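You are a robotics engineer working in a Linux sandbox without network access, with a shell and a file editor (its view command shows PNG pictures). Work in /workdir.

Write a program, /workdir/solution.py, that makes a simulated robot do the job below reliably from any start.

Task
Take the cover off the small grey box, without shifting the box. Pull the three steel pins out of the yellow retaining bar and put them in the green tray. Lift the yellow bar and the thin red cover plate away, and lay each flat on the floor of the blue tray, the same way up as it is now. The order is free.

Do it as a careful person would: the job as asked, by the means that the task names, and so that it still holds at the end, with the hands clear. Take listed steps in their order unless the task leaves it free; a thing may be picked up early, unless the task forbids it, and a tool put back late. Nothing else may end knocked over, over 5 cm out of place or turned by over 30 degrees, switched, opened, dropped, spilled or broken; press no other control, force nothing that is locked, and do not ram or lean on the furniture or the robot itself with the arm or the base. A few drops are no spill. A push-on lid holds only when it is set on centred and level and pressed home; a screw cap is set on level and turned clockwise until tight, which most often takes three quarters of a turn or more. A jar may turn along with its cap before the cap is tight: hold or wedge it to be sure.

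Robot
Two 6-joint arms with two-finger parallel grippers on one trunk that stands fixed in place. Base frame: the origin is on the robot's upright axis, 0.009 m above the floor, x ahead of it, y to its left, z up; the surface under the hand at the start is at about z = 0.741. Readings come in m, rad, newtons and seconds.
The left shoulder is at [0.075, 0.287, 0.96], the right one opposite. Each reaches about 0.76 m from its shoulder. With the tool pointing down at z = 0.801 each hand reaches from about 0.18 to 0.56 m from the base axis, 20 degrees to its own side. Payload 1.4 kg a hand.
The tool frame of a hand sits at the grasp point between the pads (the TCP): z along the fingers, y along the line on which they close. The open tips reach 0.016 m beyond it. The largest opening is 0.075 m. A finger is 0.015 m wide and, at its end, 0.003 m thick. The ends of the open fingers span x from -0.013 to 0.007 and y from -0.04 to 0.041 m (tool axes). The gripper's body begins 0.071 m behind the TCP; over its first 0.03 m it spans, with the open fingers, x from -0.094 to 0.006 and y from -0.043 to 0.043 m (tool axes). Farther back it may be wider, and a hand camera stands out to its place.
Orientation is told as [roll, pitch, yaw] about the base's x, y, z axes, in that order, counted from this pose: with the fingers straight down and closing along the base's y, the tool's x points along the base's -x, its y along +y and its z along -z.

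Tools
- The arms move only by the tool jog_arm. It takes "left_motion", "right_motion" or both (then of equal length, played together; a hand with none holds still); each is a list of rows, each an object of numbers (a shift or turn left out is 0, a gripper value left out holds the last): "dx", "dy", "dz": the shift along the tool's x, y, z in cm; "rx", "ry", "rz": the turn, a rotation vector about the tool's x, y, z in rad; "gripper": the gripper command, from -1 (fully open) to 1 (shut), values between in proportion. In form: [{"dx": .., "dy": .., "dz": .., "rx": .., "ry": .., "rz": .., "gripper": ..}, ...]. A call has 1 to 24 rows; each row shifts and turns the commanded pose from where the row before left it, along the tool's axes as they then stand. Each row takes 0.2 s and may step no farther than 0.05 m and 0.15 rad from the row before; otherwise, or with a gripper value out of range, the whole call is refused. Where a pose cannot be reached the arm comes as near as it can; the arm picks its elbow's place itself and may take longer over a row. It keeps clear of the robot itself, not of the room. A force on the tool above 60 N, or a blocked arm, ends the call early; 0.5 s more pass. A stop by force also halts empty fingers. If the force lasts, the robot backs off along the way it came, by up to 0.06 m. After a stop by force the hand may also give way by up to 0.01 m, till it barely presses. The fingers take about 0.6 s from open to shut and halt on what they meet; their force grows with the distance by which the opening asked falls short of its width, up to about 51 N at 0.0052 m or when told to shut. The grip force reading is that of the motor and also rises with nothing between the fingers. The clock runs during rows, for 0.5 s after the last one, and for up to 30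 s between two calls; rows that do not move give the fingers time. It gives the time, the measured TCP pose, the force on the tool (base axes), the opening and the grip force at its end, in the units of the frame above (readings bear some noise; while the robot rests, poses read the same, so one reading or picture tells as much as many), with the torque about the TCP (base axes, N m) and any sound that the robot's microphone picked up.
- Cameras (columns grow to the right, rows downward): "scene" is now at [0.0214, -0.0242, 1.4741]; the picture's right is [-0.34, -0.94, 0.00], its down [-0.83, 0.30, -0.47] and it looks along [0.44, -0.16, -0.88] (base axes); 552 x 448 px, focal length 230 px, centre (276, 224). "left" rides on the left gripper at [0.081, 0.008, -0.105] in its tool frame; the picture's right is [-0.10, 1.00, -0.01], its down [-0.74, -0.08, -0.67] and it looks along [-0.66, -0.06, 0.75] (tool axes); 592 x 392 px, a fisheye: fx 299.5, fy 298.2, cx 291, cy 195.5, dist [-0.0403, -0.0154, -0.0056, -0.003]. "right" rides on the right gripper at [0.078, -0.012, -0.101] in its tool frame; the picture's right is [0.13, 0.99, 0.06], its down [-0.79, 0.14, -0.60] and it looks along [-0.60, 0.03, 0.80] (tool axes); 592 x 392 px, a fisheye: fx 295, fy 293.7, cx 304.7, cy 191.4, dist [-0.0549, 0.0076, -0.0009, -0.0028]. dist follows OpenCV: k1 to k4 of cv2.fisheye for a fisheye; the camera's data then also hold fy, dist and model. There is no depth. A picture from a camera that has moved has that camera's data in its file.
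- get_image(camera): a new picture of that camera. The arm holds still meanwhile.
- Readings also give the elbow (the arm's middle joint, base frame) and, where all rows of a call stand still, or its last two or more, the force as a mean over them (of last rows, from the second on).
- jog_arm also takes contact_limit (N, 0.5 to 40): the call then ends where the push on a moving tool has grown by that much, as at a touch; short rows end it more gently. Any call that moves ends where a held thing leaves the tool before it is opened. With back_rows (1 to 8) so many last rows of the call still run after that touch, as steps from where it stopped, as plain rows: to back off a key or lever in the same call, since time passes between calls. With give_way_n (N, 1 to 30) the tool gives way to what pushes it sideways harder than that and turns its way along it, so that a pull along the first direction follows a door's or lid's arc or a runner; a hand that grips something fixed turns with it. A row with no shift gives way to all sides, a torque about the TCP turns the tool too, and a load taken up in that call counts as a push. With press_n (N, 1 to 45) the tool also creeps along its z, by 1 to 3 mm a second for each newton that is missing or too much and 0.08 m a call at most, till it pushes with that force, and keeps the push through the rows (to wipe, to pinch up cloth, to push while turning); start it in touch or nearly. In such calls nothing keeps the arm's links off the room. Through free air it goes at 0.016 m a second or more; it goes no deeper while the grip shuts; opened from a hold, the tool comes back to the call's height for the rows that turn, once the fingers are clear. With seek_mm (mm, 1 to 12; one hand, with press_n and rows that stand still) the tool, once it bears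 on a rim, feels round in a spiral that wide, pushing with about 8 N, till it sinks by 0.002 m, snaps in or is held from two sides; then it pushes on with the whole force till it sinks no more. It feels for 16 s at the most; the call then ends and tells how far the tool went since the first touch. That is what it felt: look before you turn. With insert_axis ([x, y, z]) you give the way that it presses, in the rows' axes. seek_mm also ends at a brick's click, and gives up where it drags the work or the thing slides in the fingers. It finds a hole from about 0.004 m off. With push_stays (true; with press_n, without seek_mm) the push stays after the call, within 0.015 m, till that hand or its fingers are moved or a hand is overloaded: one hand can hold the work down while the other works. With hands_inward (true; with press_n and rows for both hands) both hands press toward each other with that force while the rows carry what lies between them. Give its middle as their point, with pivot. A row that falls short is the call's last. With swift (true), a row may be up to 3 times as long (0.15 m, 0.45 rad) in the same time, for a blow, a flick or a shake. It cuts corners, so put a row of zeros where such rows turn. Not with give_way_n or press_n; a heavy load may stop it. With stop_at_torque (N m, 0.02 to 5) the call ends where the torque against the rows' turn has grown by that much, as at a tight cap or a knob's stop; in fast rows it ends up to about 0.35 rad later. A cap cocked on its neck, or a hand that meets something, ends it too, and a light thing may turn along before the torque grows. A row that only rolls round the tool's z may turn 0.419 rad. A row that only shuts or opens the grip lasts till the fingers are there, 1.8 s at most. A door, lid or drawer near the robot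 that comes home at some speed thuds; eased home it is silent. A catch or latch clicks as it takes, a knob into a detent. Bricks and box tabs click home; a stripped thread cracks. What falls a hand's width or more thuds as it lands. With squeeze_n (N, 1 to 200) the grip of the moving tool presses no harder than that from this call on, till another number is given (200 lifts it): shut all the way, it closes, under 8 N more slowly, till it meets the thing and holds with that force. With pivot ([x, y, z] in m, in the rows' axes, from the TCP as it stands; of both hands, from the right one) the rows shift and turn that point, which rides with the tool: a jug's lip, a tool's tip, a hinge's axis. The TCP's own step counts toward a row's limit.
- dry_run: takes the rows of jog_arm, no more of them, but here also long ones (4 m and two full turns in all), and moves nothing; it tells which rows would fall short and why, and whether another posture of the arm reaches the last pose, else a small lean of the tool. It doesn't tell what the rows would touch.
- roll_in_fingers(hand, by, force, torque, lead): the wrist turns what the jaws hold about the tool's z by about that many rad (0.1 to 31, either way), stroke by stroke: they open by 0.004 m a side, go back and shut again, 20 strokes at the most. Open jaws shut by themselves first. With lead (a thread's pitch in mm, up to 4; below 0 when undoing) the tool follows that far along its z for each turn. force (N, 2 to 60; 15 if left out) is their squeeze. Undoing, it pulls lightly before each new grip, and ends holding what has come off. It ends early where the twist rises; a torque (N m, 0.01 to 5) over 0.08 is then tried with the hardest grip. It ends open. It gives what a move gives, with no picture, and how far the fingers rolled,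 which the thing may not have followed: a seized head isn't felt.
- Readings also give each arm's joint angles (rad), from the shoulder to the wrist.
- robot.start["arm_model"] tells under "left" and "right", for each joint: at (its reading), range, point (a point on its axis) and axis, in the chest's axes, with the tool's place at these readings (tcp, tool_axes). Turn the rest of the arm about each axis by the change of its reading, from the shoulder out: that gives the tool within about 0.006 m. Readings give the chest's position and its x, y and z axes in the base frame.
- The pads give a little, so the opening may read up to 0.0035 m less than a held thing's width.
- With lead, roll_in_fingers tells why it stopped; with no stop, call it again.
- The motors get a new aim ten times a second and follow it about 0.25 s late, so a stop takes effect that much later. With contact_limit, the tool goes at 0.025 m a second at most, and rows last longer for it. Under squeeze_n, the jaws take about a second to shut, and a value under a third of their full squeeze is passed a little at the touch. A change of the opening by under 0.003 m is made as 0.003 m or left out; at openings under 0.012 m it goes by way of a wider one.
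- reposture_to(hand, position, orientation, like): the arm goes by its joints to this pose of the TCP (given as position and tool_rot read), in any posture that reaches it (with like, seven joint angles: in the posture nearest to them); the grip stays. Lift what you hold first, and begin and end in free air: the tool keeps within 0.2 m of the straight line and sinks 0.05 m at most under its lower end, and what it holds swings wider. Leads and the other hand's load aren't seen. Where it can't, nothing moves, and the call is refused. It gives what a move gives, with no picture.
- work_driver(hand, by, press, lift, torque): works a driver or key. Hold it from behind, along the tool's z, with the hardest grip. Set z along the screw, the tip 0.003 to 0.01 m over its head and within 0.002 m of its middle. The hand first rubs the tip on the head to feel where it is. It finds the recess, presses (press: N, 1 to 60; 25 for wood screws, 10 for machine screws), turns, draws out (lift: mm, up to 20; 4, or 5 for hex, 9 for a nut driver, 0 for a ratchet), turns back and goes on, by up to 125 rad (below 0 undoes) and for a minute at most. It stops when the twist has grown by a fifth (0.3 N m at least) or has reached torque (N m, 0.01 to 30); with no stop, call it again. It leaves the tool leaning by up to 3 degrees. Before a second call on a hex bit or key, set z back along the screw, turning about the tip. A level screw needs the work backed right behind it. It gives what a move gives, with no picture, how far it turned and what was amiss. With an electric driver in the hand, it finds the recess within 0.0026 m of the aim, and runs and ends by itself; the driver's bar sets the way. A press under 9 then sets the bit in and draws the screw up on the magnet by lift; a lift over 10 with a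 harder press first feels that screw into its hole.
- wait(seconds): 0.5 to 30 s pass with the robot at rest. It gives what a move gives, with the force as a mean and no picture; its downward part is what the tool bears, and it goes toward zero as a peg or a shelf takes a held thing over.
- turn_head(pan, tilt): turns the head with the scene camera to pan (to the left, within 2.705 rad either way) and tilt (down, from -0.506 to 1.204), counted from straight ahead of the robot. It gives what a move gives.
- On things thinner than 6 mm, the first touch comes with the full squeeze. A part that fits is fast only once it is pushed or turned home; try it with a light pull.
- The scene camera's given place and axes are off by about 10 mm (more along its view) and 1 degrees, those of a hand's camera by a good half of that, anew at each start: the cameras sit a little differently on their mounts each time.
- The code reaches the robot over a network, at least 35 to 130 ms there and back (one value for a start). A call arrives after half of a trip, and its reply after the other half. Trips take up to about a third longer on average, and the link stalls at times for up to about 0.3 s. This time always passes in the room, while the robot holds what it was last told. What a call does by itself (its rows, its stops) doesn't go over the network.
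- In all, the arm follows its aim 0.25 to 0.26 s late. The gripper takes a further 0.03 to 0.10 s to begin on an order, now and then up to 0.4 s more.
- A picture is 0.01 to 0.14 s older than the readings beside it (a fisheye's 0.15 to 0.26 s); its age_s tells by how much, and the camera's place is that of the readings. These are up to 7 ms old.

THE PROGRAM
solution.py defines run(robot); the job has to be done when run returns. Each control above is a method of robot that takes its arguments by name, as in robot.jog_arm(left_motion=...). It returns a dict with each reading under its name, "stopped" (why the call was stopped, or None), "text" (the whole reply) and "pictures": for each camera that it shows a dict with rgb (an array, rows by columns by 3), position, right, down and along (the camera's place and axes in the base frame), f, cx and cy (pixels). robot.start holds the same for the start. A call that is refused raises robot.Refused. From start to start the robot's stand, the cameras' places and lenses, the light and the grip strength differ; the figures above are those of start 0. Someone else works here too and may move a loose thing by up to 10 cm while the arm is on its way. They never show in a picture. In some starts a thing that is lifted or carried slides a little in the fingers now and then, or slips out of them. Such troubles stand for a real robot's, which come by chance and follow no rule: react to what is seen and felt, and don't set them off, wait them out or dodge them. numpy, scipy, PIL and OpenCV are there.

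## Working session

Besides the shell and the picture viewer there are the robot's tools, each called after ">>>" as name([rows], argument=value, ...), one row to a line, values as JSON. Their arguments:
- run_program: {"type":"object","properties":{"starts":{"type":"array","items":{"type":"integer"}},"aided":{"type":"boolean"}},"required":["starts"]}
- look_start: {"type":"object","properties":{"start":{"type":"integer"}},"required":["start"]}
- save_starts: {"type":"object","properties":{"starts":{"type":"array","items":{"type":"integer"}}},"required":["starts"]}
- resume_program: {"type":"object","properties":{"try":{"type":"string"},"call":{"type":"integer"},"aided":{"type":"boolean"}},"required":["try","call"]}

Start 0 reads:
time: 0.0
left_position: [0.2547, 0.0946, 1.0207]
left_tool_rot: [-0.011, 0.002, -0.002]
left_ft_force: [-0.3, -0.2, 0.7]
left_moment: [0.02, -0.03, 0.0]
left_opening: 0.075
left_gripper_force: 0.0
left_joint angles: [0.705, 0.171, 0.0, 1.477, 1.489, 1.56, 0.703]
left_elbow: [0.109, 0.258, 1.2201]
right_position: [0.3091, -0.1226, 0.9981]
right_tool_rot: [0.009, 0.0, 0.004]
right_ft_force: [1.1, 0.6, 0.6]
right_moment: [0.02, 0.0, -0.02]
right_opening: 0.075
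right_gripper_force: 0.0
right_joint angles: [0.541, 0.271, 0.0, 1.443, 1.422, 1.562, 0.536]
right_elbow: [0.138, -0.2529, 1.2143]
chest position: [0.0001, 0.0001, 0.9599]
chest axes: [[1.0, 0.0, 0.0], [0.0, 1.0, 0.0], [0.0, 0.0, 1.0]]
head pan, tilt: [-0.344, 1.08]
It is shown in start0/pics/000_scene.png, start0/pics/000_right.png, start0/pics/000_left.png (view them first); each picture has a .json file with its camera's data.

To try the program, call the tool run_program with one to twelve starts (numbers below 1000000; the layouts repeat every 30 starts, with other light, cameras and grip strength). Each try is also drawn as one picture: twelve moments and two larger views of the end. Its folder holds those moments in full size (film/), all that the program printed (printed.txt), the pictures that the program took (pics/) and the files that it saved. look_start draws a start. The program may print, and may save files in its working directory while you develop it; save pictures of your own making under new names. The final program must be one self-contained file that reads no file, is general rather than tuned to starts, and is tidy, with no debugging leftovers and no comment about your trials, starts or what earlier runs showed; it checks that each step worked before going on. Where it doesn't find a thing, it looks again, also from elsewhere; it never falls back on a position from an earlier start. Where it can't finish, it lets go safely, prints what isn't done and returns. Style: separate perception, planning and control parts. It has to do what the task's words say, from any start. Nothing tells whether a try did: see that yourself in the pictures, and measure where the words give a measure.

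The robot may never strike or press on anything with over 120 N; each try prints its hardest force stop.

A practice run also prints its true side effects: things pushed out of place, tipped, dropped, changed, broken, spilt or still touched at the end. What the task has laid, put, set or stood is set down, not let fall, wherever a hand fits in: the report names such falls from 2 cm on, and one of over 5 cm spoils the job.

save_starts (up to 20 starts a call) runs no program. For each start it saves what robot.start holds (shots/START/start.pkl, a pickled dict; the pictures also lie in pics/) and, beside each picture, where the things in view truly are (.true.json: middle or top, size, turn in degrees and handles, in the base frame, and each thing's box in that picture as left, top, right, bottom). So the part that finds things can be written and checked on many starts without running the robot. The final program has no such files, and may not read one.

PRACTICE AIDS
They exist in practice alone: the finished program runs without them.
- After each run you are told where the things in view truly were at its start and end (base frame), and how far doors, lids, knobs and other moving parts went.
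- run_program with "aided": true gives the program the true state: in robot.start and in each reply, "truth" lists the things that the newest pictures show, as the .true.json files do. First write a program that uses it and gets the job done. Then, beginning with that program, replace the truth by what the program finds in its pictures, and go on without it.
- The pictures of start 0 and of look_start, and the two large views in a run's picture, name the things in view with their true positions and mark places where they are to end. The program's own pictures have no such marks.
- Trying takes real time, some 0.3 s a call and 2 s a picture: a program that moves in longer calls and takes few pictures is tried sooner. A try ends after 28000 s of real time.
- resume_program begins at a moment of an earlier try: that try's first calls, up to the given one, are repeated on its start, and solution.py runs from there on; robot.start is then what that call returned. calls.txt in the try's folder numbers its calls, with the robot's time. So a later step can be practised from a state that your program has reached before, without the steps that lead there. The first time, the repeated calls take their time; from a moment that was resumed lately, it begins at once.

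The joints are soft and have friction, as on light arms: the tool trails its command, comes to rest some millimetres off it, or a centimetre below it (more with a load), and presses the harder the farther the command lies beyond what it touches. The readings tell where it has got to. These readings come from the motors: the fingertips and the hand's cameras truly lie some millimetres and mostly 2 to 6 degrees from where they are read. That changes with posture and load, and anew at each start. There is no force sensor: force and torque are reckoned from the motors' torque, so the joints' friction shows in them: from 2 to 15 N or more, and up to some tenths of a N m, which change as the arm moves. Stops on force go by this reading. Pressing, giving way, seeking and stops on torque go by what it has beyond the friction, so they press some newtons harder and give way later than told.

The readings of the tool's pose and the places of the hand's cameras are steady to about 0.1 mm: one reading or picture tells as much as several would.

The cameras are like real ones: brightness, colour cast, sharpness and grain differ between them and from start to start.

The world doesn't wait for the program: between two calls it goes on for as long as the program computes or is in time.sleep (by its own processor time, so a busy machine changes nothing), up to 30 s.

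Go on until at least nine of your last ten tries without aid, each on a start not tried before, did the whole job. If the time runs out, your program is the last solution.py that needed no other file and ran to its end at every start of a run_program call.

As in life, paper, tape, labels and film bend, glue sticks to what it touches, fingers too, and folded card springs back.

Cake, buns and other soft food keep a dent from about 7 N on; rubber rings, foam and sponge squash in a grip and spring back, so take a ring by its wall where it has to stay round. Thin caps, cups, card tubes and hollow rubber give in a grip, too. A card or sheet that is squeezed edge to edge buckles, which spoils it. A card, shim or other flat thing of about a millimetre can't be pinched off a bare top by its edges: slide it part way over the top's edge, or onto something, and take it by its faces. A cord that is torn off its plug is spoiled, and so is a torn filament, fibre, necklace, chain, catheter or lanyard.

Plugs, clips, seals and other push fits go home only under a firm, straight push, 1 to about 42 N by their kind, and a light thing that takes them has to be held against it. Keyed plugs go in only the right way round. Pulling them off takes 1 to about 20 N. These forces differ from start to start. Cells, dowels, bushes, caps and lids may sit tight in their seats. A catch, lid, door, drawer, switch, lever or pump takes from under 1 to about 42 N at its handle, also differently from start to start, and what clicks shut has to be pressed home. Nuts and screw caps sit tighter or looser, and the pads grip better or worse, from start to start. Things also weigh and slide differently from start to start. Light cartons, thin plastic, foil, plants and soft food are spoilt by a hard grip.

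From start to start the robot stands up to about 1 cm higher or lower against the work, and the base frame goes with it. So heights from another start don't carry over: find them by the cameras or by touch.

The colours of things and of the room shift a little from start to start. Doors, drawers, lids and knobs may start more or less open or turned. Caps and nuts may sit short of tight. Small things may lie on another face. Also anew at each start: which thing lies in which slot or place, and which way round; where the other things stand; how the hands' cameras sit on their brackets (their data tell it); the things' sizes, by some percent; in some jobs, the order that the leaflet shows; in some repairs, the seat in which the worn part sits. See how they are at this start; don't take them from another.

```bash
cd /workdir; ls -laR . | head -50; cat start0/pics/*.json; nproc; python3 -c "import cv2, scipy, numpy; print(cv2.__version__, scipy.__version__, numpy.__version__)"
```

```text
.:
total 16
drwxr-xr-x  4 agent agent 4096 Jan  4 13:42 .
drwxr-xr-x 22 root  root  4096 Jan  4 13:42 ..
drwxr-xr-x  2 agent agent 4096 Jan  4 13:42 pics
drwxr-xr-x  3 agent agent 4096 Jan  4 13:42 start0

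./pics:
total 8
drwxr-xr-x 2 agent agent 4096 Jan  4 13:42 .
drwxr-xr-x 4 agent agent 4096 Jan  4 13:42 ..

./start0:
total 12
drwxr-xr-x 3 agent agent 4096 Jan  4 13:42 .
drwxr-xr-x 4 agent agent 4096 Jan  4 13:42 ..
drwxr-xr-x 2 agent agent 4096 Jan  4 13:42 pics

./start0/pics:
total 1016
drwxr-xr-x 2 agent agent   4096 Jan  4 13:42 .
drwxr-xr-x 3 agent agent   4096 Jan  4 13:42 ..
-rw-r--r-- 1 agent agent    277 Jan  1  1970 000_left.json
-rw-r--r-- 1 agent agent 359544 Jan  1  1970 000_left.png
-rw-r--r-- 1 agent agent    275 Jan  1  1970 000_right.json
-rw-r--r-- 1 agent agent 294218 Jan  1  1970 000_right.png
-rw-r--r-- 1 agent agent    199 Jan  1  1970 000_scene.json
-rw-r--r-- 1 agent agent 360878 Jan  1  1970 000_scene.png
{"position": [0.1727, 0.1027, 1.1254], "right": [0.0972, 0.9953, -0.0003], "down": [0.7434, -0.0724, 0.6649], "along": [0.6617, -0.0649, -0.7469], "f": 299.5, "cx": 291.0, "cy": 195.5, "fy": 298.2, "dist": [-0.0403, -0.0154, -0.0056, -0.003], "model": "fisheye", "age_s": 0.21}{"position": [0.2294, -0.1349, 1.099], "right": [-0.1326, 0.9901, -0.0458], "down": [0.791, 0.1336, 0.597], "along": [0.5973, 0.0429, -0.8009], "f": 295.0, "cx": 304.7, "cy": 191.4, "fy": 293.7, "dist": [-0.0549, 0.0076, -0.0009, -0.0028], "model": "fisheye", "age_s": 0.182}{"position": [0.0214, -0.0242, 1.4741], "right": [-0.3376, -0.9413, 0.0], "down": [-0.8302, 0.2978, -0.4712], "along": [0.4435, -0.1591, -0.882], "f": 230.4, "cx": 276.0, "cy": 224.0, "age_s": 0.114}2
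4.12.0 1.16.1 2.3.5
```

View /workdir/start0/pics/000_scene.png

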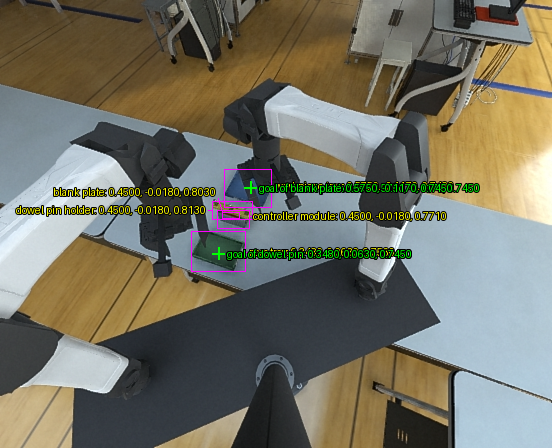

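View /workdir/start0/pics/000_right.png

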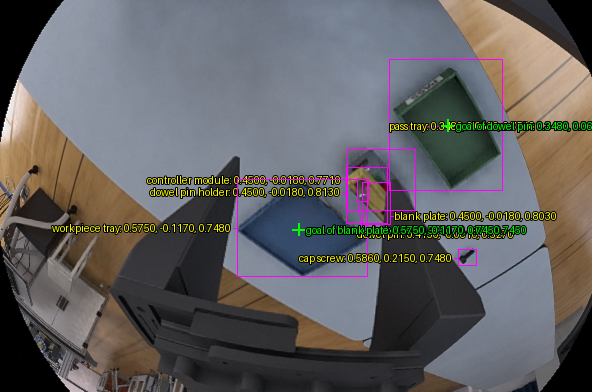

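View /workdir/start0/pics/000_left.png

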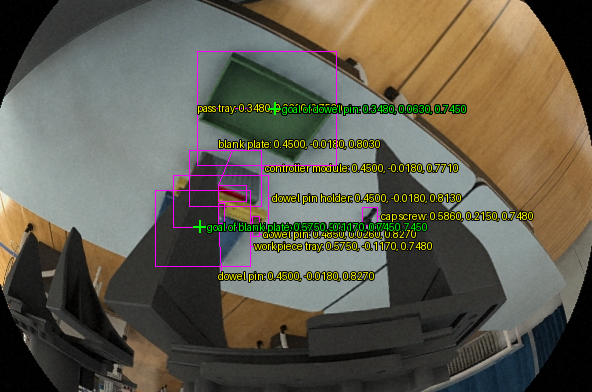

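>>> save_starts(starts=[0,1,2,3,4,5,6,7,8,9,10,11,12,13,14,15,16,17,18,19])

```text
shots/0: start.pkl, pics/000_scene.true.json, pics/000_right.true.json, pics/000_left.true.json
shots/1: start.pkl, pics/000_scene.true.json, pics/000_right.true.json, pics/000_left.true.json
shots/2: start.pkl, pics/000_scene.true.json, pics/000_right.true.json, pics/000_left.true.json
shots/3: start.pkl, pics/000_scene.true.json, pics/000_right.true.json, pics/000_left.true.json
shots/4: start.pkl, pics/000_scene.true.json, pics/000_right.true.json, pics/000_left.true.json
shots/5: start.pkl, pics/000_scene.true.json, pics/000_right.true.json, pics/000_left.true.json
shots/6: start.pkl, pics/000_scene.true.json, pics/000_right.true.json, pics/000_left.true.json
shots/7: start.pkl, pics/000_scene.true.json, pics/000_right.true.json, pics/000_left.true.json
shots/8: start.pkl, pics/000_scene.true.json, pics/000_right.true.json, pics/000_left.true.json
shots/9: start.pkl, pics/000_scene.true.json, pics/000_right.true.json, pics/000_left.true.json
shots/10: start.pkl, pics/000_scene.true.json, pics/000_right.true.json, pics/000_left.true.json
shots/11: start.pkl, pics/000_scene.true.json, pics/000_right.true.json, pics/000_left.true.json
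shots/12: start.pkl, pics/000_scene.true.json, pics/000_right.true.json, pics/000_left.true.json
shots/13: start.pkl, pics/000_scene.true.json, pics/000_right.true.json, pics/000_left.true.json
shots/14: start.pkl, pics/000_scene.true.json, pics/000_right.true.json, pics/000_left.true.json
shots/15: start.pkl, pics/000_scene.true.json, pics/000_right.true.json, pics/000_left.true.json
shots/16: start.pkl, pics/000_scene.true.json, pics/000_right.true.json, pics/000_left.true.json
shots/17: start.pkl, pics/000_scene.true.json, pics/000_right.true.json, pics/000_left.true.json
shots/18: start.pkl, pics/000_scene.true.json, pics/000_right.true.json, pics/000_left.true.json
shots/19: start.pkl, pics/000_scene.true.json, pics/000_right.true.json, pics/000_left.true.json
```

```bash
cd /workdir; ls -R shots/0; cat shots/0/pics/000_right.true.json; echo; python3 -c "
import pickle
d=pickle.load(open('shots/0/start.pkl','rb'))
for k,v in d.items():
    if k=='pictures':
        for c,p in v.items(): print(c,{a:(b if a!='rgb' else b.shape) for a,b in p.items()})
    else: print(k,repr(v))
"
```

```text
shots/0:
pics
start.pkl

shots/0/pics:
000_left.json
000_left.png
000_left.true.json
000_right.json
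000_right.png
000_right.true.json
000_scene.json
000_scene.png
000_scene.true.json
{"time_s": 0.0, "things": [{"name": "dowel pin", "centre": [0.485, 0.026, 0.827], "size": [0.01, 0.01, 0.036], "yaw": -129.0, "tilt": 0, "foot_top_z": [0.809, 0.845]}, {"name": "pass tray", "top": [0.348, 0.063, 0.745], "size": [0.09, 0.14], "yaw": -39.0}, {"name": "dowel pin", "centre": [0.45, -0.018, 0.827], "size": [0.01, 0.01, 0.036], "yaw": -129.0, "tilt": 0, "foot_top_z": [0.809, 0.845]}, {"name": "dowel pin", "centre": [0.415, -0.061, 0.827], "size": [0.01, 0.01, 0.036], "yaw": -129.0, "tilt": 0, "foot_top_z": [0.809, 0.845], "box": [357, 179, 368, 201]}, {"name": "dowel pin holder", "centre": [0.45, -0.018, 0.813], "size": [0.137, 0.025, 0.016], "yaw": -129.0, "tilt": 0, "foot_top_z": [0.805, 0.821], "box": [346, 167, 387, 223]}, {"name": "workpiece tray", "top": [0.575, -0.117, 0.745], "size": [0.15, 0.14], "yaw": -129.0}, {"name": "blank plate", "centre": [0.45, -0.018, 0.803], "size": [0.06, 0.04, 0.004], "yaw": -129.0, "tilt": 0, "foot_top_z": [0.801, 0.805], "box": [362, 182, 390, 224]}, {"name": "controller module", "centre": [0.45, -0.018, 0.771], "size": [0.045, 0.1, 0.06], "yaw": -39.0, "tilt": 0, "foot_top_z": [0.741, 0.801], "box": [347, 149, 415, 210]}, {"name": "pass tray", "centre": [0.348, 0.063, 0.753], "size": [0.1, 0.15, 0.025], "yaw": -39.0, "tilt": 0, "foot_top_z": [0.741, 0.766], "box": [389, 59, 502, 190]}, {"name": "workpiece tray", "centre": [0.575, -0.117, 0.748], "size": [0.16, 0.15, 0.014], "yaw": -129.0, "tilt": 0, "foot_top_z": [0.741, 0.755], "box": [237, 179, 367, 276]}, {"name": "cap screw", "centre": [0.586, 0.215, 0.748], "size": [0.017, 0.016, 0.035], "yaw": -123.0, "tilt": 98, "foot_top_z": [0.737, 0.758], "box": [458, 249, 476, 265]}]}
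stopped None
text 'time: 0.0\nleft_position: [0.2547, 0.0946, 1.0207]\nleft_tool_rot: [-0.011, 0.002, -0.002]\nleft_ft_force: [-0.3, -0.2, 0.7]\nleft_moment: [0.02, -0.03, 0.0]\nleft_opening: 0.075\nleft_gripper_force: 0.0\nleft_joint angles: [0.705, 0.171, 0.0, 1.477, 1.489, 1.56, 0.703]\nleft_elbow: [0.109, 0.258, 1.2201]\nright_position: [0.3091, -0.1226, 0.9981]\nright_tool_rot: [0.009, 0.0, 0.004]\nright_ft_force: [1.1, 0.6, 0.6]\nright_moment: [0.02, 0.0, -0.02]\nright_opening: 0.075\nright_gripper_force: 0.0\nright_joint angles: [0.541, 0.271, 0.0, 1.443, 1.422, 1.562, 0.536]\nright_elbow: [0.138, -0.2529, 1.2143]\nchest position: [0.0001, 0.0001, 0.9599]\nchest axes: [[1.0, 0.0, 0.0], [0.0, 1.0, 0.0], [0.0, 0.0, 1.0]]\nhead pan, tilt: [-0.344, 1.08]'
time 0.0
left_position [0.2547, 0.0946, 1.0207]
left_tool_rot [-0.011, 0.002, -0.002]
left_ft_force [-0.3, -0.2, 0.7]
left_moment [0.02, -0.03, 0.0]
left_opening 0.075
left_gripper_force 0.0
left_joint angles [0.705, 0.171, 0.0, 1.477, 1.489, 1.56, 0.703]
left_elbow [0.109, 0.258, 1.2201]
right_position [0.3091, -0.1226, 0.9981]
right_tool_rot [0.009, 0.0, 0.004]
right_ft_force [1.1, 0.6, 0.6]
right_moment [0.02, 0.0, -0.02]
right_opening 0.075
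right_gripper_force 0.0
right_joint angles [0.541, 0.271, 0.0, 1.443, 1.422, 1.562, 0.536]
right_elbow [0.138, -0.2529, 1.2143]
chest position [0.0001, 0.0001, 0.9599]
chest axes [[1.0, 0.0, 0.0], [0.0, 1.0, 0.0], [0.0, 0.0, 1.0]]
head pan, tilt [-0.344, 1.08]
scene {'position': array([ 0.0214, -0.0242,  1.4741]), 'right': array([-0.3376, -0.9413,  0.    ]), 'down': array([-0.8302,  0.2978, -0.4712]), 'along': array([ 0.4435, -0.1591, -0.882 ]), 'f': 230.4, 'cx': 276.0, 'cy': 224.0, 'age_s': 0.114, 'rgb': (448, 552, 3)}
right {'position': array([ 0.2294, -0.1349,  1.099 ]), 'right': array([-0.1326,  0.9901, -0.0458]), 'down': array([0.791 , 0.1336, 0.597 ]), 'along': array([ 0.5973,  0.0429, -0.8009]), 'f': 295.0, 'cx': 304.7, 'cy': 191.4, 'fy': 293.7, 'dist': array([-0.0549,  0.0076, -0.0009, -0.0028]), 'model': 'fisheye', 'age_s': 0.182, 'rgb': (392, 592, 3)}
left {'position': array([0.1727, 0.1027, 1.1254]), 'right': array([ 9.720e-02,  9.953e-01, -3.000e-04]), 'down': array([ 0.7434, -0.0724,  0.6649]), 'along': array([ 0.6617, -0.0649, -0.7469]), 'f': 299.5, 'cx': 291.0, 'cy': 195.5, 'fy': 298.2, 'dist': array([-0.0403, -0.0154, -0.0056, -0.003 ]), 'model': 'fisheye', 'age_s': 0.21, 'rgb': (392, 592, 3)}
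arm_model {'left': {'at': [0.70564, 0.17104, 0.0, 1.47725, 1.48807, 1.56102, 0.70319], 'range': [[-2.58309, 3.01942], [-1.53589, 2.05949], [0.0, 0.0], [0.03491, 3.05433], [-1.53589, 1.53589], [0.03491, 3.10669], [-2.05949, 2.05949]], 'point': [[0.06, 0.3, -0.0409], [0.0752, 0.287, 0.0], [0.0752, 0.287, 0.0], [0.1094, 0.2579, 0.2602], [0.2989, 0.0965, 0.301], [0.3293, 0.0706, 0.2272], [0.2991, 0.0958, 0.1917]], 'axis': [[0.0, 0.0, -1.0], [0.6485, 0.7612, 0.0], [0.0, 0.0, 0.0], [0.6485, 0.7612, 0.0], [0.6485, 0.7612, 0.0], [0.7612, -0.6485, 0.0054], [0.0023, 0.011, 0.9999]], 'slides': [False, False, False, False, False, False, False], 'tcp': [0.2548, 0.0945, 0.0608], 'tool_axes': [[-1.0, 0.0025, 0.0023], [0.0025, 0.9999, -0.011], [-0.0023, -0.011, -0.9999]]}, 'right': {'at': [0.54018, 0.27105, 0.0, 1.44409, 1.42227, 1.56242, 0.53651], 'range': [[-2.58309, 3.01942], [-1.53589, 2.05949], [0.0, 0.0], [0.03491, 3.05433], [-1.53589, 1.53589], [0.03491, 3.10669], [-2.05949, 2.05949]], 'point': [[0.06, -0.3, -0.0409], [0.0771, -0.2897, 0.0], [0.0771, -0.2897, 0.0], [0.1378, -0.2533, 0.2544], [0.3531, -0.1242, 0.2785], [0.3872, -0.1038, 0.2047], [0.3533, -0.1237, 0.1692]], 'axis': [[0.0, 0.0, 1.0], [-0.5143, 0.8576, 0.0], [0.0, 0.0, 0.0], [-0.5143, 0.8576, 0.0], [-0.5143, 0.8576, 0.0], [-0.8576, -0.5143, -0.0041], [-0.0007, 0.0092, -1.0]], 'slides': [False, False, False, False, False, False, False], 'tcp': [0.3092, -0.1227, 0.0382], 'tool_axes': [[-1.0, -0.0037, 0.0007], [-0.0037, 1.0, 0.0092], [-0.0007, 0.0092, -1.0]]}}
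```

>>> save_starts(starts=[20,21,22,23,24,25,26,27,28,29])

```text
shots/20: start.pkl, pics/000_scene.true.json, pics/000_right.true.json, pics/000_left.true.json
shots/21: start.pkl, pics/000_scene.true.json, pics/000_right.true.json, pics/000_left.true.json
shots/22: start.pkl, pics/000_scene.true.json, pics/000_right.true.json, pics/000_left.true.json
shots/23: start.pkl, pics/000_scene.true.json, pics/000_right.true.json, pics/000_left.true.json
shots/24: start.pkl, pics/000_scene.true.json, pics/000_right.true.json, pics/000_left.true.json
shots/25: start.pkl, pics/000_scene.true.json, pics/000_right.true.json, pics/000_left.true.json
shots/26: start.pkl, pics/000_scene.true.json, pics/000_right.true.json, pics/000_left.true.json
shots/27: start.pkl, pics/000_scene.true.json, pics/000_right.true.json, pics/000_left.true.json
shots/28: start.pkl, pics/000_scene.true.json, pics/000_right.true.json, pics/000_left.true.json
shots/29: start.pkl, pics/000_scene.true.json, pics/000_right.true.json, pics/000_left.true.json
```

```bash
cd /workdir; cat > t_list.py <<'E'
import json,pickle,glob
for s in range(30):
    th={}
    for c in ['scene','left','right']:
        for t in json.load(open(f'shots/{s}/pics/000_{c}.true.json'))['things']:
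            if 'centre' in t: th[(t['name'],tuple(t['centre']))]=t
    d=pickle.load(open(f'shots/{s}/start.pkl','rb'))
    print('---',s,d['left_position'],d['right_position'],d['head pan, tilt'])
    for k in sorted(th):
        t=th[k]; print('  ',t['name'],t['centre'],t['size'],t['yaw'],t['foot_top_z'])
E
python3 t_list.py > list.txt; head -80 list.txt; echo; grep -v -E "dowel|tray|blank|controller|---" list.txt | awk '{print $1,$2}' | sort | uniq -c
```

```text
--- 0 [0.2547, 0.0946, 1.0207] [0.3091, -0.1226, 0.9981] [-0.344, 1.08]
   blank plate [0.45, -0.018, 0.803] [0.06, 0.04, 0.004] -129.0 [0.801, 0.805]
   cap screw [0.586, 0.215, 0.748] [0.017, 0.016, 0.035] -123.0 [0.737, 0.758]
   controller module [0.45, -0.018, 0.771] [0.045, 0.1, 0.06] -39.0 [0.741, 0.801]
   dowel pin [0.415, -0.061, 0.827] [0.01, 0.01, 0.036] -129.0 [0.809, 0.845]
   dowel pin [0.45, -0.018, 0.827] [0.01, 0.01, 0.036] -129.0 [0.809, 0.845]
   dowel pin [0.485, 0.026, 0.827] [0.01, 0.01, 0.036] -129.0 [0.809, 0.845]
   dowel pin holder [0.45, -0.018, 0.813] [0.137, 0.025, 0.016] -129.0 [0.805, 0.821]
   pass tray [0.348, 0.063, 0.753] [0.1, 0.15, 0.025] -39.0 [0.741, 0.766]
   workpiece tray [0.575, -0.117, 0.748] [0.16, 0.15, 0.014] -129.0 [0.741, 0.755]
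--- 1 [0.2566, 0.0882, 1.0069] [0.2973, -0.152, 0.9942] [0.246, 0.859]
   blank plate [0.513, -0.031, 0.803] [0.06, 0.04, 0.004] -93.0 [0.801, 0.805]
   cap screw [0.468, 0.123, 0.748] [0.017, 0.016, 0.035] -124.0 [0.738, 0.759]
   controller module [0.513, -0.031, 0.771] [0.045, 0.1, 0.06] -3.0 [0.741, 0.801]
   dowel pin [0.51, -0.087, 0.827] [0.01, 0.01, 0.036] -93.0 [0.809, 0.845]
   dowel pin [0.513, -0.031, 0.827] [0.01, 0.01, 0.036] -93.0 [0.809, 0.845]
   dowel pin [0.515, 0.025, 0.827] [0.01, 0.01, 0.036] -93.0 [0.809, 0.845]
   dowel pin holder [0.513, -0.031, 0.813] [0.137, 0.025, 0.016] -93.0 [0.805, 0.821]
   pass tray [0.383, -0.024, 0.754] [0.1, 0.15, 0.025] -3.0 [0.741, 0.766]
--- 2 [0.295, 0.1556, 1.0204] [0.3169, -0.1022, 0.9677] [0.044, 0.89]
   blank plate [0.523, 0.035, 0.813] [0.06, 0.04, 0.004] -131.0 [0.811, 0.815]
   controller module [0.523, 0.035, 0.781] [0.045, 0.1, 0.06] -41.0 [0.751, 0.811]
   dowel pin [0.486, -0.007, 0.837] [0.01, 0.01, 0.036] -131.0 [0.819, 0.855]
   dowel pin [0.559, 0.078, 0.837] [0.01, 0.01, 0.036] -131.0 [0.819, 0.855]
   dowel pin holder [0.523, 0.035, 0.823] [0.137, 0.025, 0.016] -131.0 [0.815, 0.831]
   pass tray [0.424, 0.12, 0.763] [0.1, 0.15, 0.025] -41.0 [0.751, 0.776]
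   workpiece tray [0.644, -0.069, 0.758] [0.16, 0.15, 0.014] -131.0 [0.751, 0.765]
--- 3 [0.2639, 0.0663, 1.0148] [0.3388, -0.2015, 0.9606] [-0.086, 1.098]
   blank plate [0.49, -0.074, 0.806] [0.06, 0.04, 0.004] -139.0 [0.804, 0.808]
   cap screw [0.593, 0.157, 0.752] [0.017, 0.016, 0.035] -111.0 [0.741, 0.762]
   controller module [0.49, -0.074, 0.774] [0.045, 0.1, 0.06] -49.0 [0.744, 0.804]
   dowel pin [0.532, -0.037, 0.83] [0.01, 0.01, 0.036] -139.0 [0.812, 0.848]
   dowel pin holder [0.49, -0.074, 0.816] [0.137, 0.025, 0.016] -139.0 [0.808, 0.824]
   pass tray [0.405, 0.025, 0.757] [0.1, 0.15, 0.025] -49.0 [0.744, 0.769]
   workpiece tray [0.594, -0.195, 0.751] [0.16, 0.15, 0.014] -139.0 [0.744, 0.758]
--- 4 [0.2625, 0.0786, 1.0051] [0.3366, -0.2028, 0.9603] [-0.023, 0.885]
   blank plate [0.491, -0.009, 0.806] [0.06, 0.04, 0.004] -129.0 [0.804, 0.808]
   controller module [0.491, -0.009, 0.774] [0.045, 0.1, 0.06] -39.0 [0.744, 0.804]
   dowel pin [0.456, -0.053, 0.83] [0.01, 0.01, 0.036] -129.0 [0.812, 0.848]
   dowel pin [0.491, -0.009, 0.83] [0.01, 0.01, 0.036] -129.0 [0.812, 0.848]
   dowel pin [0.527, 0.034, 0.83] [0.01, 0.01, 0.036] -129.0 [0.812, 0.848]
   dowel pin holder [0.491, -0.009, 0.816] [0.137, 0.025, 0.016] -129.0 [0.808, 0.824]
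   pass tray [0.39, 0.073, 0.757] [0.1, 0.15, 0.025] -39.0 [0.744, 0.769]
   workpiece tray [0.616, -0.11, 0.751] [0.16, 0.15, 0.014] -129.0 [0.744, 0.758]
--- 5 [0.296, 0.1534, 1.0272] [0.2546, -0.0927, 1.0046] [0.316, 1.131]
   blank plate [0.485, 0.016, 0.807] [0.06, 0.04, 0.004] -132.0 [0.805, 0.809]
   cap screw [0.562, 0.263, 0.752] [0.017, 0.016, 0.035] -163.0 [0.741, 0.762]
   controller module [0.485, 0.016, 0.775] [0.045, 0.1, 0.06] -42.0 [0.745, 0.805]
   dowel pin [0.448, -0.026, 0.831] [0.01, 0.01, 0.036] -132.0 [0.813, 0.849]
   dowel pin [0.485, 0.016, 0.831] [0.01, 0.01, 0.036] -132.0 [0.813, 0.849]
   dowel pin [0.522, 0.058, 0.831] [0.01, 0.01, 0.036] -132.0 [0.813, 0.849]
   dowel pin holder [0.485, 0.016, 0.817] [0.137, 0.025, 0.016] -132.0 [0.809, 0.825]
   pass tray [0.388, 0.102, 0.757] [0.1, 0.15, 0.025] -42.0 [0.745, 0.77]
   workpiece tray [0.604, -0.09, 0.752] [0.16, 0.15, 0.014] -132.0 [0.745, 0.759]
--- 6 [0.318, 0.0971, 0.9642] [0.2751, -0.1889, 1.016] [-0.257, 1.19]
   blank plate [0.475, -0.046, 0.809] [0.06, 0.04, 0.004] -139.0 [0.807, 0.811]
   cap screw [0.595, 0.121, 0.754] [0.017, 0.016, 0.035] -114.0 [0.744, 0.764]
   controller module [0.475, -0.046, 0.777] [0.045, 0.1, 0.06] -49.0 [0.747, 0.807]
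   dowel pin [0.433, -0.083, 0.833] [0.01, 0.01, 0.036] -139.0 [0.815, 0.851]
   dowel pin [0.517, -0.009, 0.833] [0.01, 0.01, 0.036] -139.0 [0.815, 0.851]
   dowel pin holder [0.475, -0.046, 0.819] [0.137, 0.025, 0.016] -139.0 [0.811, 0.827]
   pass tray [0.389, 0.051, 0.759] [0.1, 0.15, 0.025] -49.0 [0.747, 0.772]
   workpiece tray [0.581, -0.167, 0.754] [0.16, 0.15, 0.014] -139.0 [0.747, 0.761]
--- 7 [0.31, 0.1221, 0.9645] [0.3059, -0.1329, 0.9645] [-0.204, 0.89]
   blank plate [0.502, -0.011, 0.81] [0.06, 0.04, 0.004] -134.0 [0.808, 0.812]
   cap screw [0.629, 0.177, 0.755] [0.017, 0.016, 0.035] 172.0 [0.745, 0.765]
   controller module [0.502, -0.011, 0.778] [0.045, 0.1, 0.06] -44.0 [0.748, 0.808]
   dowel pin [0.463, -0.051, 0.834] [0.01, 0.01, 0.036] -134.0 [0.816, 0.852]
   dowel pin [0.541, 0.029, 0.834] [0.01, 0.01, 0.036] -134.0 [0.816, 0.852]
   dowel pin holder [0.502, -0.011, 0.82] [0.137, 0.025, 0.016] -134.0 [0.812, 0.828]
   pass tray [0.409, 0.08, 0.76] [0.1, 0.15, 0.025] -44.0 [0.748, 0.773]
   workpiece tray [0.617, -0.123, 0.755] [0.16, 0.15, 0.014] -134.0 [0.748, 0.762]
--- 8 [0.2612, 0.0749, 1.0075] [0.3185, -0.2299, 1.0142] [-0.272, 0.956]
   blank plate [0.474, -0.076, 0.807] [0.06, 0.04, 0.004] -140.0 [0.805, 0.809]
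   controller module [0.474, -0.076, 0.775] [0.045, 0.1, 0.06] -50.0 [0.745, 0.805]
   dowel pin [0.431, -0.112, 0.831] [0.01, 0.01, 0.036] -140.0 [0.813, 0.849]
   dowel pin [0.474, -0.076, 0.831] [0.01, 0.01, 0.036] -140.0 [0.813, 0.849]
   dowel pin [0.518, -0.041, 0.831] [0.01, 0.01, 0.036] -140.0 [0.813, 0.849]
   dowel pin holder [0.474, -0.076, 0.817] [0.137, 0.025, 0.016] -140.0 [0.809, 0.825]
   pass tray [0.392, 0.024, 0.757] [0.1, 0.15, 0.025] -50.0 [0.745, 0.77]

     25 cap screw
```

```bash
cd /workdir; mkdir -p v; python3 -c "
import cv2,numpy as np,pickle
ims=[]
for s in range(12):
    d=pickle.load(open(f'shots/{s}/start.pkl','rb'))
    im=d['pictures']['scene']['rgb'][110:330,130:410,::-1]
    ims.append(cv2.resize(im,None,fx=1.7,fy=1.7,interpolation=cv2.INTER_CUBIC))
cv2.imwrite('v/scenes.png',np.vstack([np.hstack(ims[i*4:i*4+4]) for i in range(3)]))
"
```

```text
(no output)
```

View /workdir/v/scenes.png

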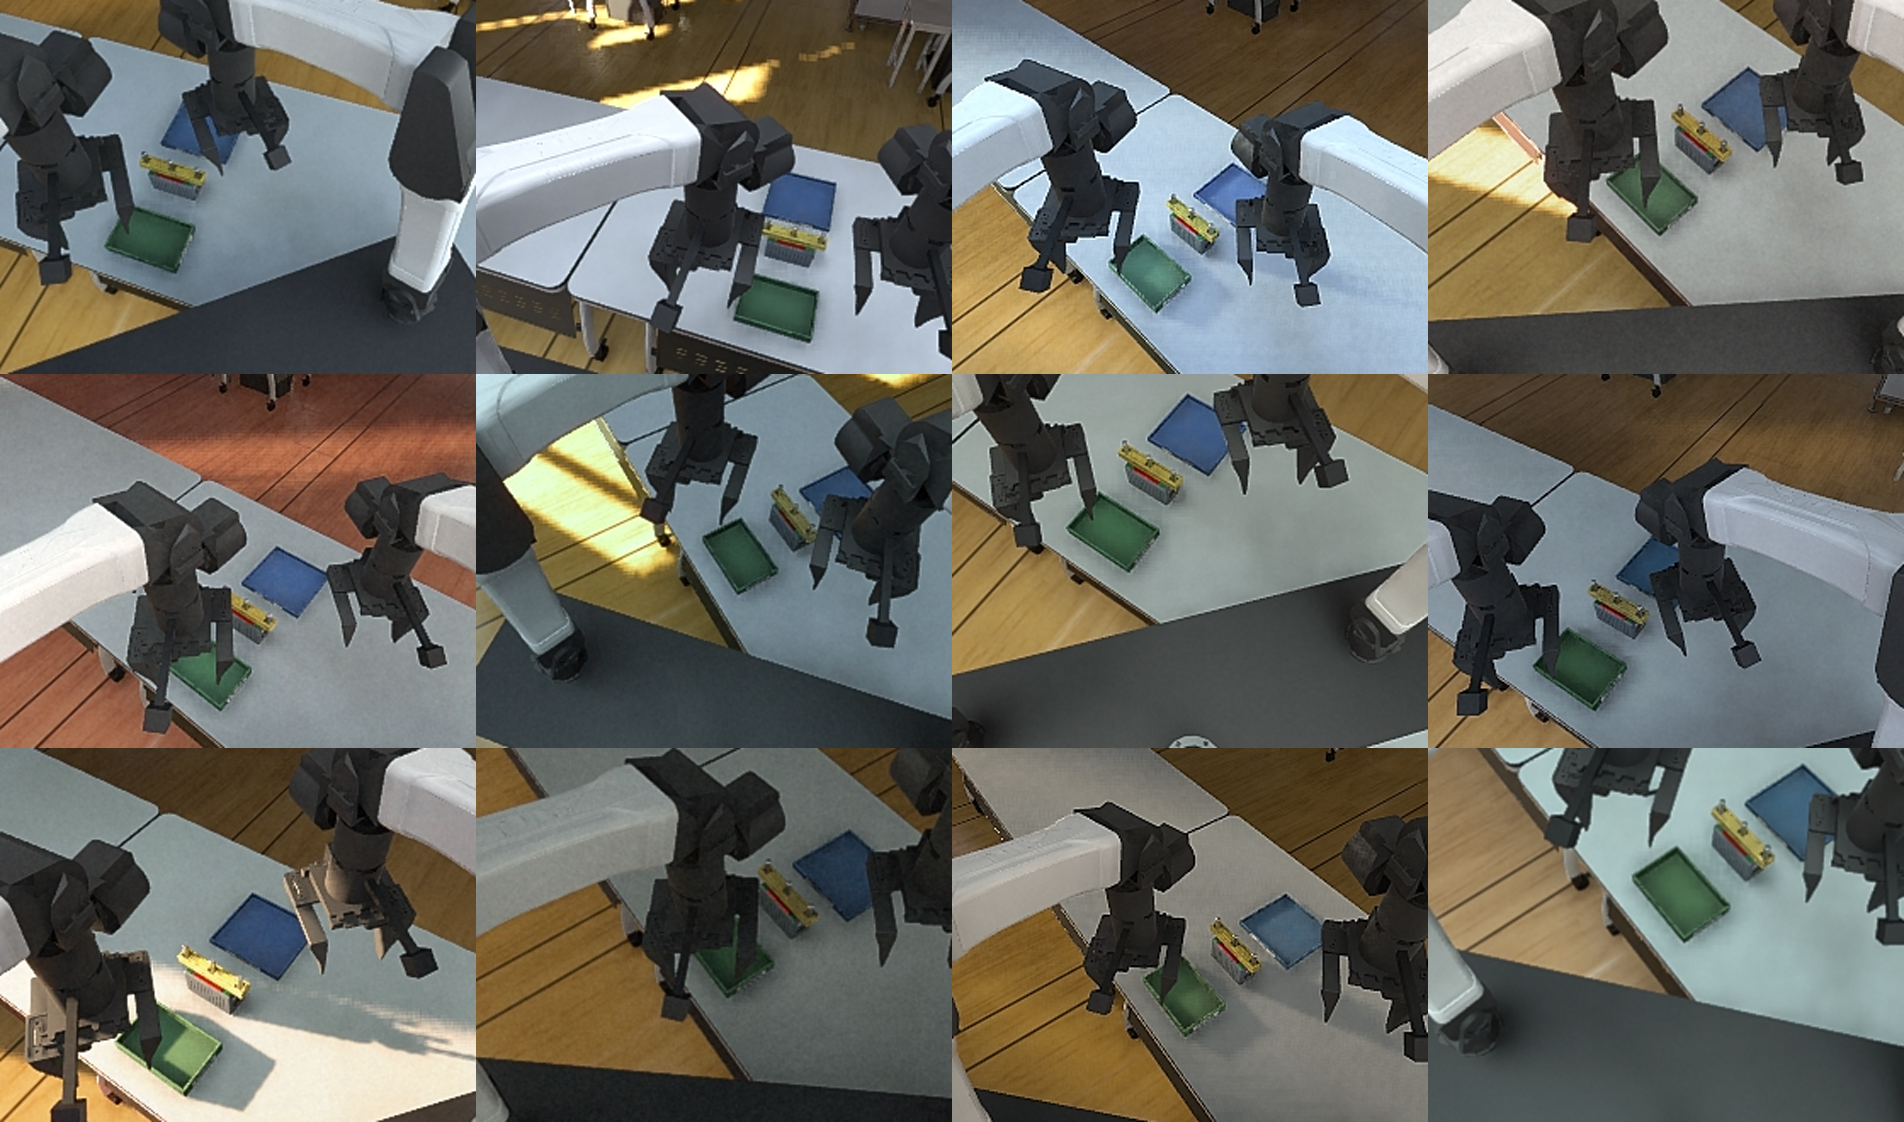

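```bash
cd /workdir; cat > t_list2.py <<'E'
import json,pickle,glob,numpy as np
for s in range(30):
    th={}
    for c in ['scene','left','right']:
        for t in json.load(open(f'shots/{s}/pics/000_{c}.true.json'))['things']:
            if 'centre' in t: th[t['name']]=t
    o=f'{s:2d}'
    for n in ['dowel pin holder','pass tray','workpiece tray','cap screw']:
        if n in th: o+=f" | {n[:5]} {th[n]['centre']} {th[n]['yaw']}"
    print(o)
    print('     ',[th[n]['size'] for n in ['dowel pin','dowel pin holder','blank plate','controller module','pass tray','workpiece tray'] if n in th])
E
python3 t_list2.py
```

```text
 0 | dowel [0.45, -0.018, 0.813] -129.0 | pass  [0.348, 0.063, 0.753] -39.0 | workp [0.575, -0.117, 0.748] -129.0 | cap s [0.586, 0.215, 0.748] -123.0
      [[0.01, 0.01, 0.036], [0.137, 0.025, 0.016], [0.06, 0.04, 0.004], [0.045, 0.1, 0.06], [0.1, 0.15, 0.025], [0.16, 0.15, 0.014]]
 1 | dowel [0.513, -0.031, 0.813] -93.0 | pass  [0.383, -0.024, 0.754] -3.0 | cap s [0.468, 0.123, 0.748] -124.0
      [[0.01, 0.01, 0.036], [0.137, 0.025, 0.016], [0.06, 0.04, 0.004], [0.045, 0.1, 0.06], [0.1, 0.15, 0.025]]
 2 | dowel [0.523, 0.035, 0.823] -131.0 | pass  [0.424, 0.12, 0.763] -41.0 | workp [0.644, -0.069, 0.758] -131.0
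      [[0.01, 0.01, 0.036], [0.137, 0.025, 0.016], [0.06, 0.04, 0.004], [0.045, 0.1, 0.06], [0.1, 0.15, 0.025], [0.16, 0.15, 0.014]]
 3 | dowel [0.49, -0.074, 0.816] -139.0 | pass  [0.405, 0.025, 0.757] -49.0 | workp [0.594, -0.195, 0.751] -139.0 | cap s [0.593, 0.157, 0.752] -111.0
      [[0.01, 0.01, 0.036], [0.137, 0.025, 0.016], [0.06, 0.04, 0.004], [0.045, 0.1, 0.06], [0.1, 0.15, 0.025], [0.16, 0.15, 0.014]]
 4 | dowel [0.491, -0.009, 0.816] -129.0 | pass  [0.39, 0.073, 0.757] -39.0 | workp [0.616, -0.11, 0.751] -129.0
      [[0.01, 0.01, 0.036], [0.137, 0.025, 0.016], [0.06, 0.04, 0.004], [0.045, 0.1, 0.06], [0.1, 0.15, 0.025], [0.16, 0.15, 0.014]]
 5 | dowel [0.485, 0.016, 0.817] -132.0 | pass  [0.388, 0.102, 0.757] -42.0 | workp [0.604, -0.09, 0.752] -132.0 | cap s [0.562, 0.263, 0.752] -163.0
      [[0.01, 0.01, 0.036], [0.137, 0.025, 0.016], [0.06, 0.04, 0.004], [0.045, 0.1, 0.06], [0.1, 0.15, 0.025], [0.16, 0.15, 0.014]]
 6 | dowel [0.475, -0.046, 0.819] -139.0 | pass  [0.389, 0.051, 0.759] -49.0 | workp [0.581, -0.167, 0.754] -139.0 | cap s [0.595, 0.121, 0.754] -114.0
      [[0.01, 0.01, 0.036], [0.137, 0.025, 0.016], [0.06, 0.04, 0.004], [0.045, 0.1, 0.06], [0.1, 0.15, 0.025], [0.16, 0.15, 0.014]]
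 7 | dowel [0.502, -0.011, 0.82] -134.0 | pass  [0.409, 0.08, 0.76] -44.0 | workp [0.617, -0.123, 0.755] -134.0 | cap s [0.629, 0.177, 0.755] 172.0
      [[0.01, 0.01, 0.036], [0.137, 0.025, 0.016], [0.06, 0.04, 0.004], [0.045, 0.1, 0.06], [0.1, 0.15, 0.025], [0.16, 0.15, 0.014]]
 8 | dowel [0.474, -0.076, 0.817] -140.0 | pass  [0.392, 0.024, 0.757] -50.0 | workp [0.576, -0.2, 0.752] -140.0
      [[0.01, 0.01, 0.036], [0.137, 0.025, 0.016], [0.06, 0.04, 0.004], [0.045, 0.1, 0.06], [0.1, 0.15, 0.025], [0.16, 0.15, 0.014]]
 9 | dowel [0.49, -0.049, 0.828] -140.0 | pass  [0.406, 0.051, 0.768] -50.0 | workp [0.593, -0.171, 0.763] -140.0 | cap s [0.549, 0.147, 0.763] -89.0
      [[0.01, 0.01, 0.036], [0.137, 0.025, 0.016], [0.06, 0.04, 0.004], [0.045, 0.1, 0.06], [0.1, 0.15, 0.025], [0.16, 0.15, 0.014]]
10 | dowel [0.525, 0.018, 0.831] -133.0 | pass  [0.43, 0.107, 0.771] -43.0 | workp [0.641, -0.092, 0.766] -133.0 | cap s [0.563, 0.199, 0.766] -154.0
      [[0.01, 0.01, 0.036], [0.137, 0.025, 0.016], [0.06, 0.04, 0.004], [0.045, 0.1, 0.06], [0.1, 0.15, 0.025], [0.16, 0.15, 0.014]]
11 | dowel [0.469, 0.007, 0.818] -130.0 | pass  [0.369, 0.091, 0.758] -40.0 | workp [0.592, -0.096, 0.753] -130.0 | cap s [0.575, 0.185, 0.753] -154.0
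      [[0.01, 0.01, 0.036], [0.137, 0.025, 0.016], [0.06, 0.04, 0.004], [0.045, 0.1, 0.06], [0.1, 0.15, 0.025], [0.16, 0.15, 0.014]]
12 | dowel [0.512, -0.006, 0.823] -137.0 | pass  [0.423, 0.089, 0.763] -47.0 | workp [0.621, -0.123, 0.758] -137.0
      [[0.01, 0.01, 0.036], [0.137, 0.025, 0.016], [0.06, 0.04, 0.004], [0.045, 0.1, 0.06], [0.1, 0.15, 0.025], [0.16, 0.15, 0.014]]
13 | dowel [0.489, -0.003, 0.817] -130.0 | pass  [0.389, 0.081, 0.757] -40.0 | workp [0.612, -0.105, 0.752] -130.0 | cap s [0.52, 0.241, 0.752] -153.0
      [[0.01, 0.01, 0.036], [0.137, 0.025, 0.016], [0.06, 0.04, 0.004], [0.045, 0.1, 0.06], [0.1, 0.15, 0.025], [0.16, 0.15, 0.014]]
14 | dowel [0.481, -0.048, 0.817] -138.0 | pass  [0.393, 0.048, 0.758] -48.0 | workp [0.589, -0.166, 0.752] -138.0 | cap s [0.63, 0.188, 0.752] 168.0
      [[0.01, 0.01, 0.036], [0.137, 0.025, 0.016], [0.06, 0.04, 0.004], [0.045, 0.1, 0.06], [0.1, 0.15, 0.025], [0.16, 0.15, 0.014]]
15 | dowel [0.509, -0.031, 0.825] -95.0 | pass  [0.379, -0.02, 0.766] -5.0 | workp [0.668, -0.044, 0.76] -95.0 | cap s [0.466, 0.157, 0.76] -56.0
      [[0.01, 0.01, 0.036], [0.137, 0.025, 0.016], [0.06, 0.04, 0.004], [0.045, 0.1, 0.06], [0.1, 0.15, 0.025], [0.16, 0.15, 0.014]]
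16 | dowel [0.499, 0.017, 0.831] -129.0 | pass  [0.398, 0.098, 0.771] -39.0 | workp [0.624, -0.083, 0.766] -129.0 | cap s [0.643, 0.254, 0.766] -70.0
      [[0.01, 0.01, 0.036], [0.137, 0.025, 0.016], [0.06, 0.04, 0.004], [0.045, 0.1, 0.06], [0.1, 0.15, 0.025], [0.16, 0.15, 0.014]]
17 | dowel [0.479, -0.009, 0.813] -136.0 | pass  [0.388, 0.084, 0.754] -46.0 | workp [0.59, -0.123, 0.748] -136.0 | cap s [0.615, 0.196, 0.749] -153.0
      [[0.01, 0.01, 0.036], [0.137, 0.025, 0.016], [0.06, 0.04, 0.004], [0.045, 0.1, 0.06], [0.1, 0.15, 0.025], [0.16, 0.15, 0.014]]
18 | dowel [0.501, -0.022, 0.815] -136.0 | pass  [0.411, 0.072, 0.755] -46.0 | workp [0.611, -0.138, 0.75] -136.0 | cap s [0.584, 0.223, 0.75] -90.0
      [[0.01, 0.01, 0.036], [0.137, 0.025, 0.016], [0.06, 0.04, 0.004], [0.045, 0.1, 0.06], [0.1, 0.15, 0.025], [0.16, 0.15, 0.014]]
19 | dowel [0.454, 0.019, 0.826] -130.0 | pass  [0.355, 0.103, 0.767] -40.0 | workp [0.576, -0.084, 0.761] -130.0 | cap s [0.588, 0.258, 0.761] -150.0
      [[0.01, 0.01, 0.036], [0.137, 0.025, 0.016], [0.06, 0.04, 0.004], [0.045, 0.1, 0.06], [0.1, 0.15, 0.025], [0.16, 0.15, 0.014]]
20 | dowel [0.51, 0.024, 0.827] -138.0 | pass  [0.422, 0.12, 0.767] -48.0 | workp [0.618, -0.094, 0.762] -138.0 | cap s [0.642, 0.287, 0.762] -123.0
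      [[0.01, 0.01, 0.036], [0.137, 0.025, 0.016], [0.06, 0.04, 0.004], [0.045, 0.1, 0.06], [0.1, 0.15, 0.025], [0.16, 0.15, 0.014]]
21 | dowel [0.49, 0.005, 0.829] -131.0 | pass  [0.392, 0.091, 0.77] -41.0 | workp [0.61, -0.1, 0.764] -131.0 | cap s [0.604, 0.157, 0.765] -163.0
      [[0.01, 0.01, 0.036], [0.137, 0.025, 0.016], [0.06, 0.04, 0.004], [0.045, 0.1, 0.06], [0.1, 0.15, 0.025], [0.16, 0.15, 0.014]]
22 | dowel [0.479, -0.046, 0.83] -137.0 | pass  [0.391, 0.05, 0.77] -47.0 | workp [0.587, -0.164, 0.765] -137.0 | cap s [0.533, 0.179, 0.765] 178.0
      [[0.01, 0.01, 0.036], [0.137, 0.025, 0.016], [0.06, 0.04, 0.004], [0.045, 0.1, 0.06], [0.1, 0.15, 0.025], [0.16, 0.15, 0.014]]
23 | dowel [0.516, -0.019, 0.822] -95.0 | pass  [0.387, -0.008, 0.762] -5.0 | workp [0.676, -0.032, 0.757] -95.0 | cap s [0.441, 0.225, 0.757] -138.0
      [[0.01, 0.01, 0.036], [0.137, 0.025, 0.016], [0.06, 0.04, 0.004], [0.045, 0.1, 0.06], [0.1, 0.15, 0.025], [0.16, 0.15, 0.014]]
24 | dowel [0.483, 0.03, 0.826] -129.0 | pass  [0.381, 0.111, 0.767] -39.0 | workp [0.608, -0.07, 0.761] -129.0 | cap s [0.528, 0.255, 0.762] -87.0
      [[0.01, 0.01, 0.036], [0.137, 0.025, 0.016], [0.06, 0.04, 0.004], [0.045, 0.1, 0.06], [0.1, 0.15, 0.025], [0.16, 0.15, 0.014]]
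25 | dowel [0.504, -0.008, 0.827] -136.0 | pass  [0.414, 0.086, 0.768] -46.0 | workp [0.615, -0.123, 0.762] -136.0 | cap s [0.644, 0.182, 0.763] 168.0
      [[0.01, 0.01, 0.036], [0.137, 0.025, 0.016], [0.06, 0.04, 0.004], [0.045, 0.1, 0.06], [0.1, 0.15, 0.025], [0.16, 0.15, 0.014]]
26 | dowel [0.507, -0.002, 0.831] -135.0 | pass  [0.416, 0.09, 0.772] -45.0 | workp [0.62, -0.116, 0.766] -135.0 | cap s [0.561, 0.241, 0.766] -104.0
      [[0.01, 0.01, 0.036], [0.137, 0.025, 0.016], [0.06, 0.04, 0.004], [0.045, 0.1, 0.06], [0.1, 0.15, 0.025], [0.16, 0.15, 0.014]]
27 | dowel [0.515, -0.012, 0.821] -136.0 | pass  [0.425, 0.083, 0.762] -46.0 | workp [0.625, -0.127, 0.756] -136.0 | cap s [0.579, 0.156, 0.756] -88.0
      [[0.01, 0.01, 0.036], [0.137, 0.025, 0.016], [0.06, 0.04, 0.004], [0.045, 0.1, 0.06], [0.1, 0.15, 0.025], [0.16, 0.15, 0.014]]
28 | dowel [0.496, -0.029, 0.818] -136.0 | pass  [0.406, 0.065, 0.759] -46.0 | workp [0.607, -0.144, 0.753] -136.0
      [[0.01, 0.01, 0.036], [0.137, 0.025, 0.016], [0.06, 0.04, 0.004], [0.045, 0.1, 0.06], [0.1, 0.15, 0.025], [0.16, 0.15, 0.014]]
29 | dowel [0.517, -0.008, 0.82] -135.0 | pass  [0.425, 0.084, 0.761] -45.0 | workp [0.629, -0.122, 0.755] -135.0 | cap s [0.58, 0.148, 0.755] -119.0
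      [[0.01, 0.01, 0.036], [0.137, 0.025, 0.016], [0.06, 0.04, 0.004], [0.045, 0.1, 0.06], [0.1, 0.15, 0.025], [0.16, 0.15, 0.014]]
```

```bash
cd /workdir; python3 -c "
import cv2,numpy as np,pickle
ims=[]
for s in [0,2,4,6,8,9]:
    d=pickle.load(open(f'shots/{s}/start.pkl','rb'))
    for c in ['left','right']:
        ims.append(d['pictures'][c]['rgb'][:,:,::-1])
cv2.imwrite('v/hands.png',np.vstack([np.hstack(ims[i*3:i*3+3]) for i in range(4)]))
"
```

```text
(no output)
```

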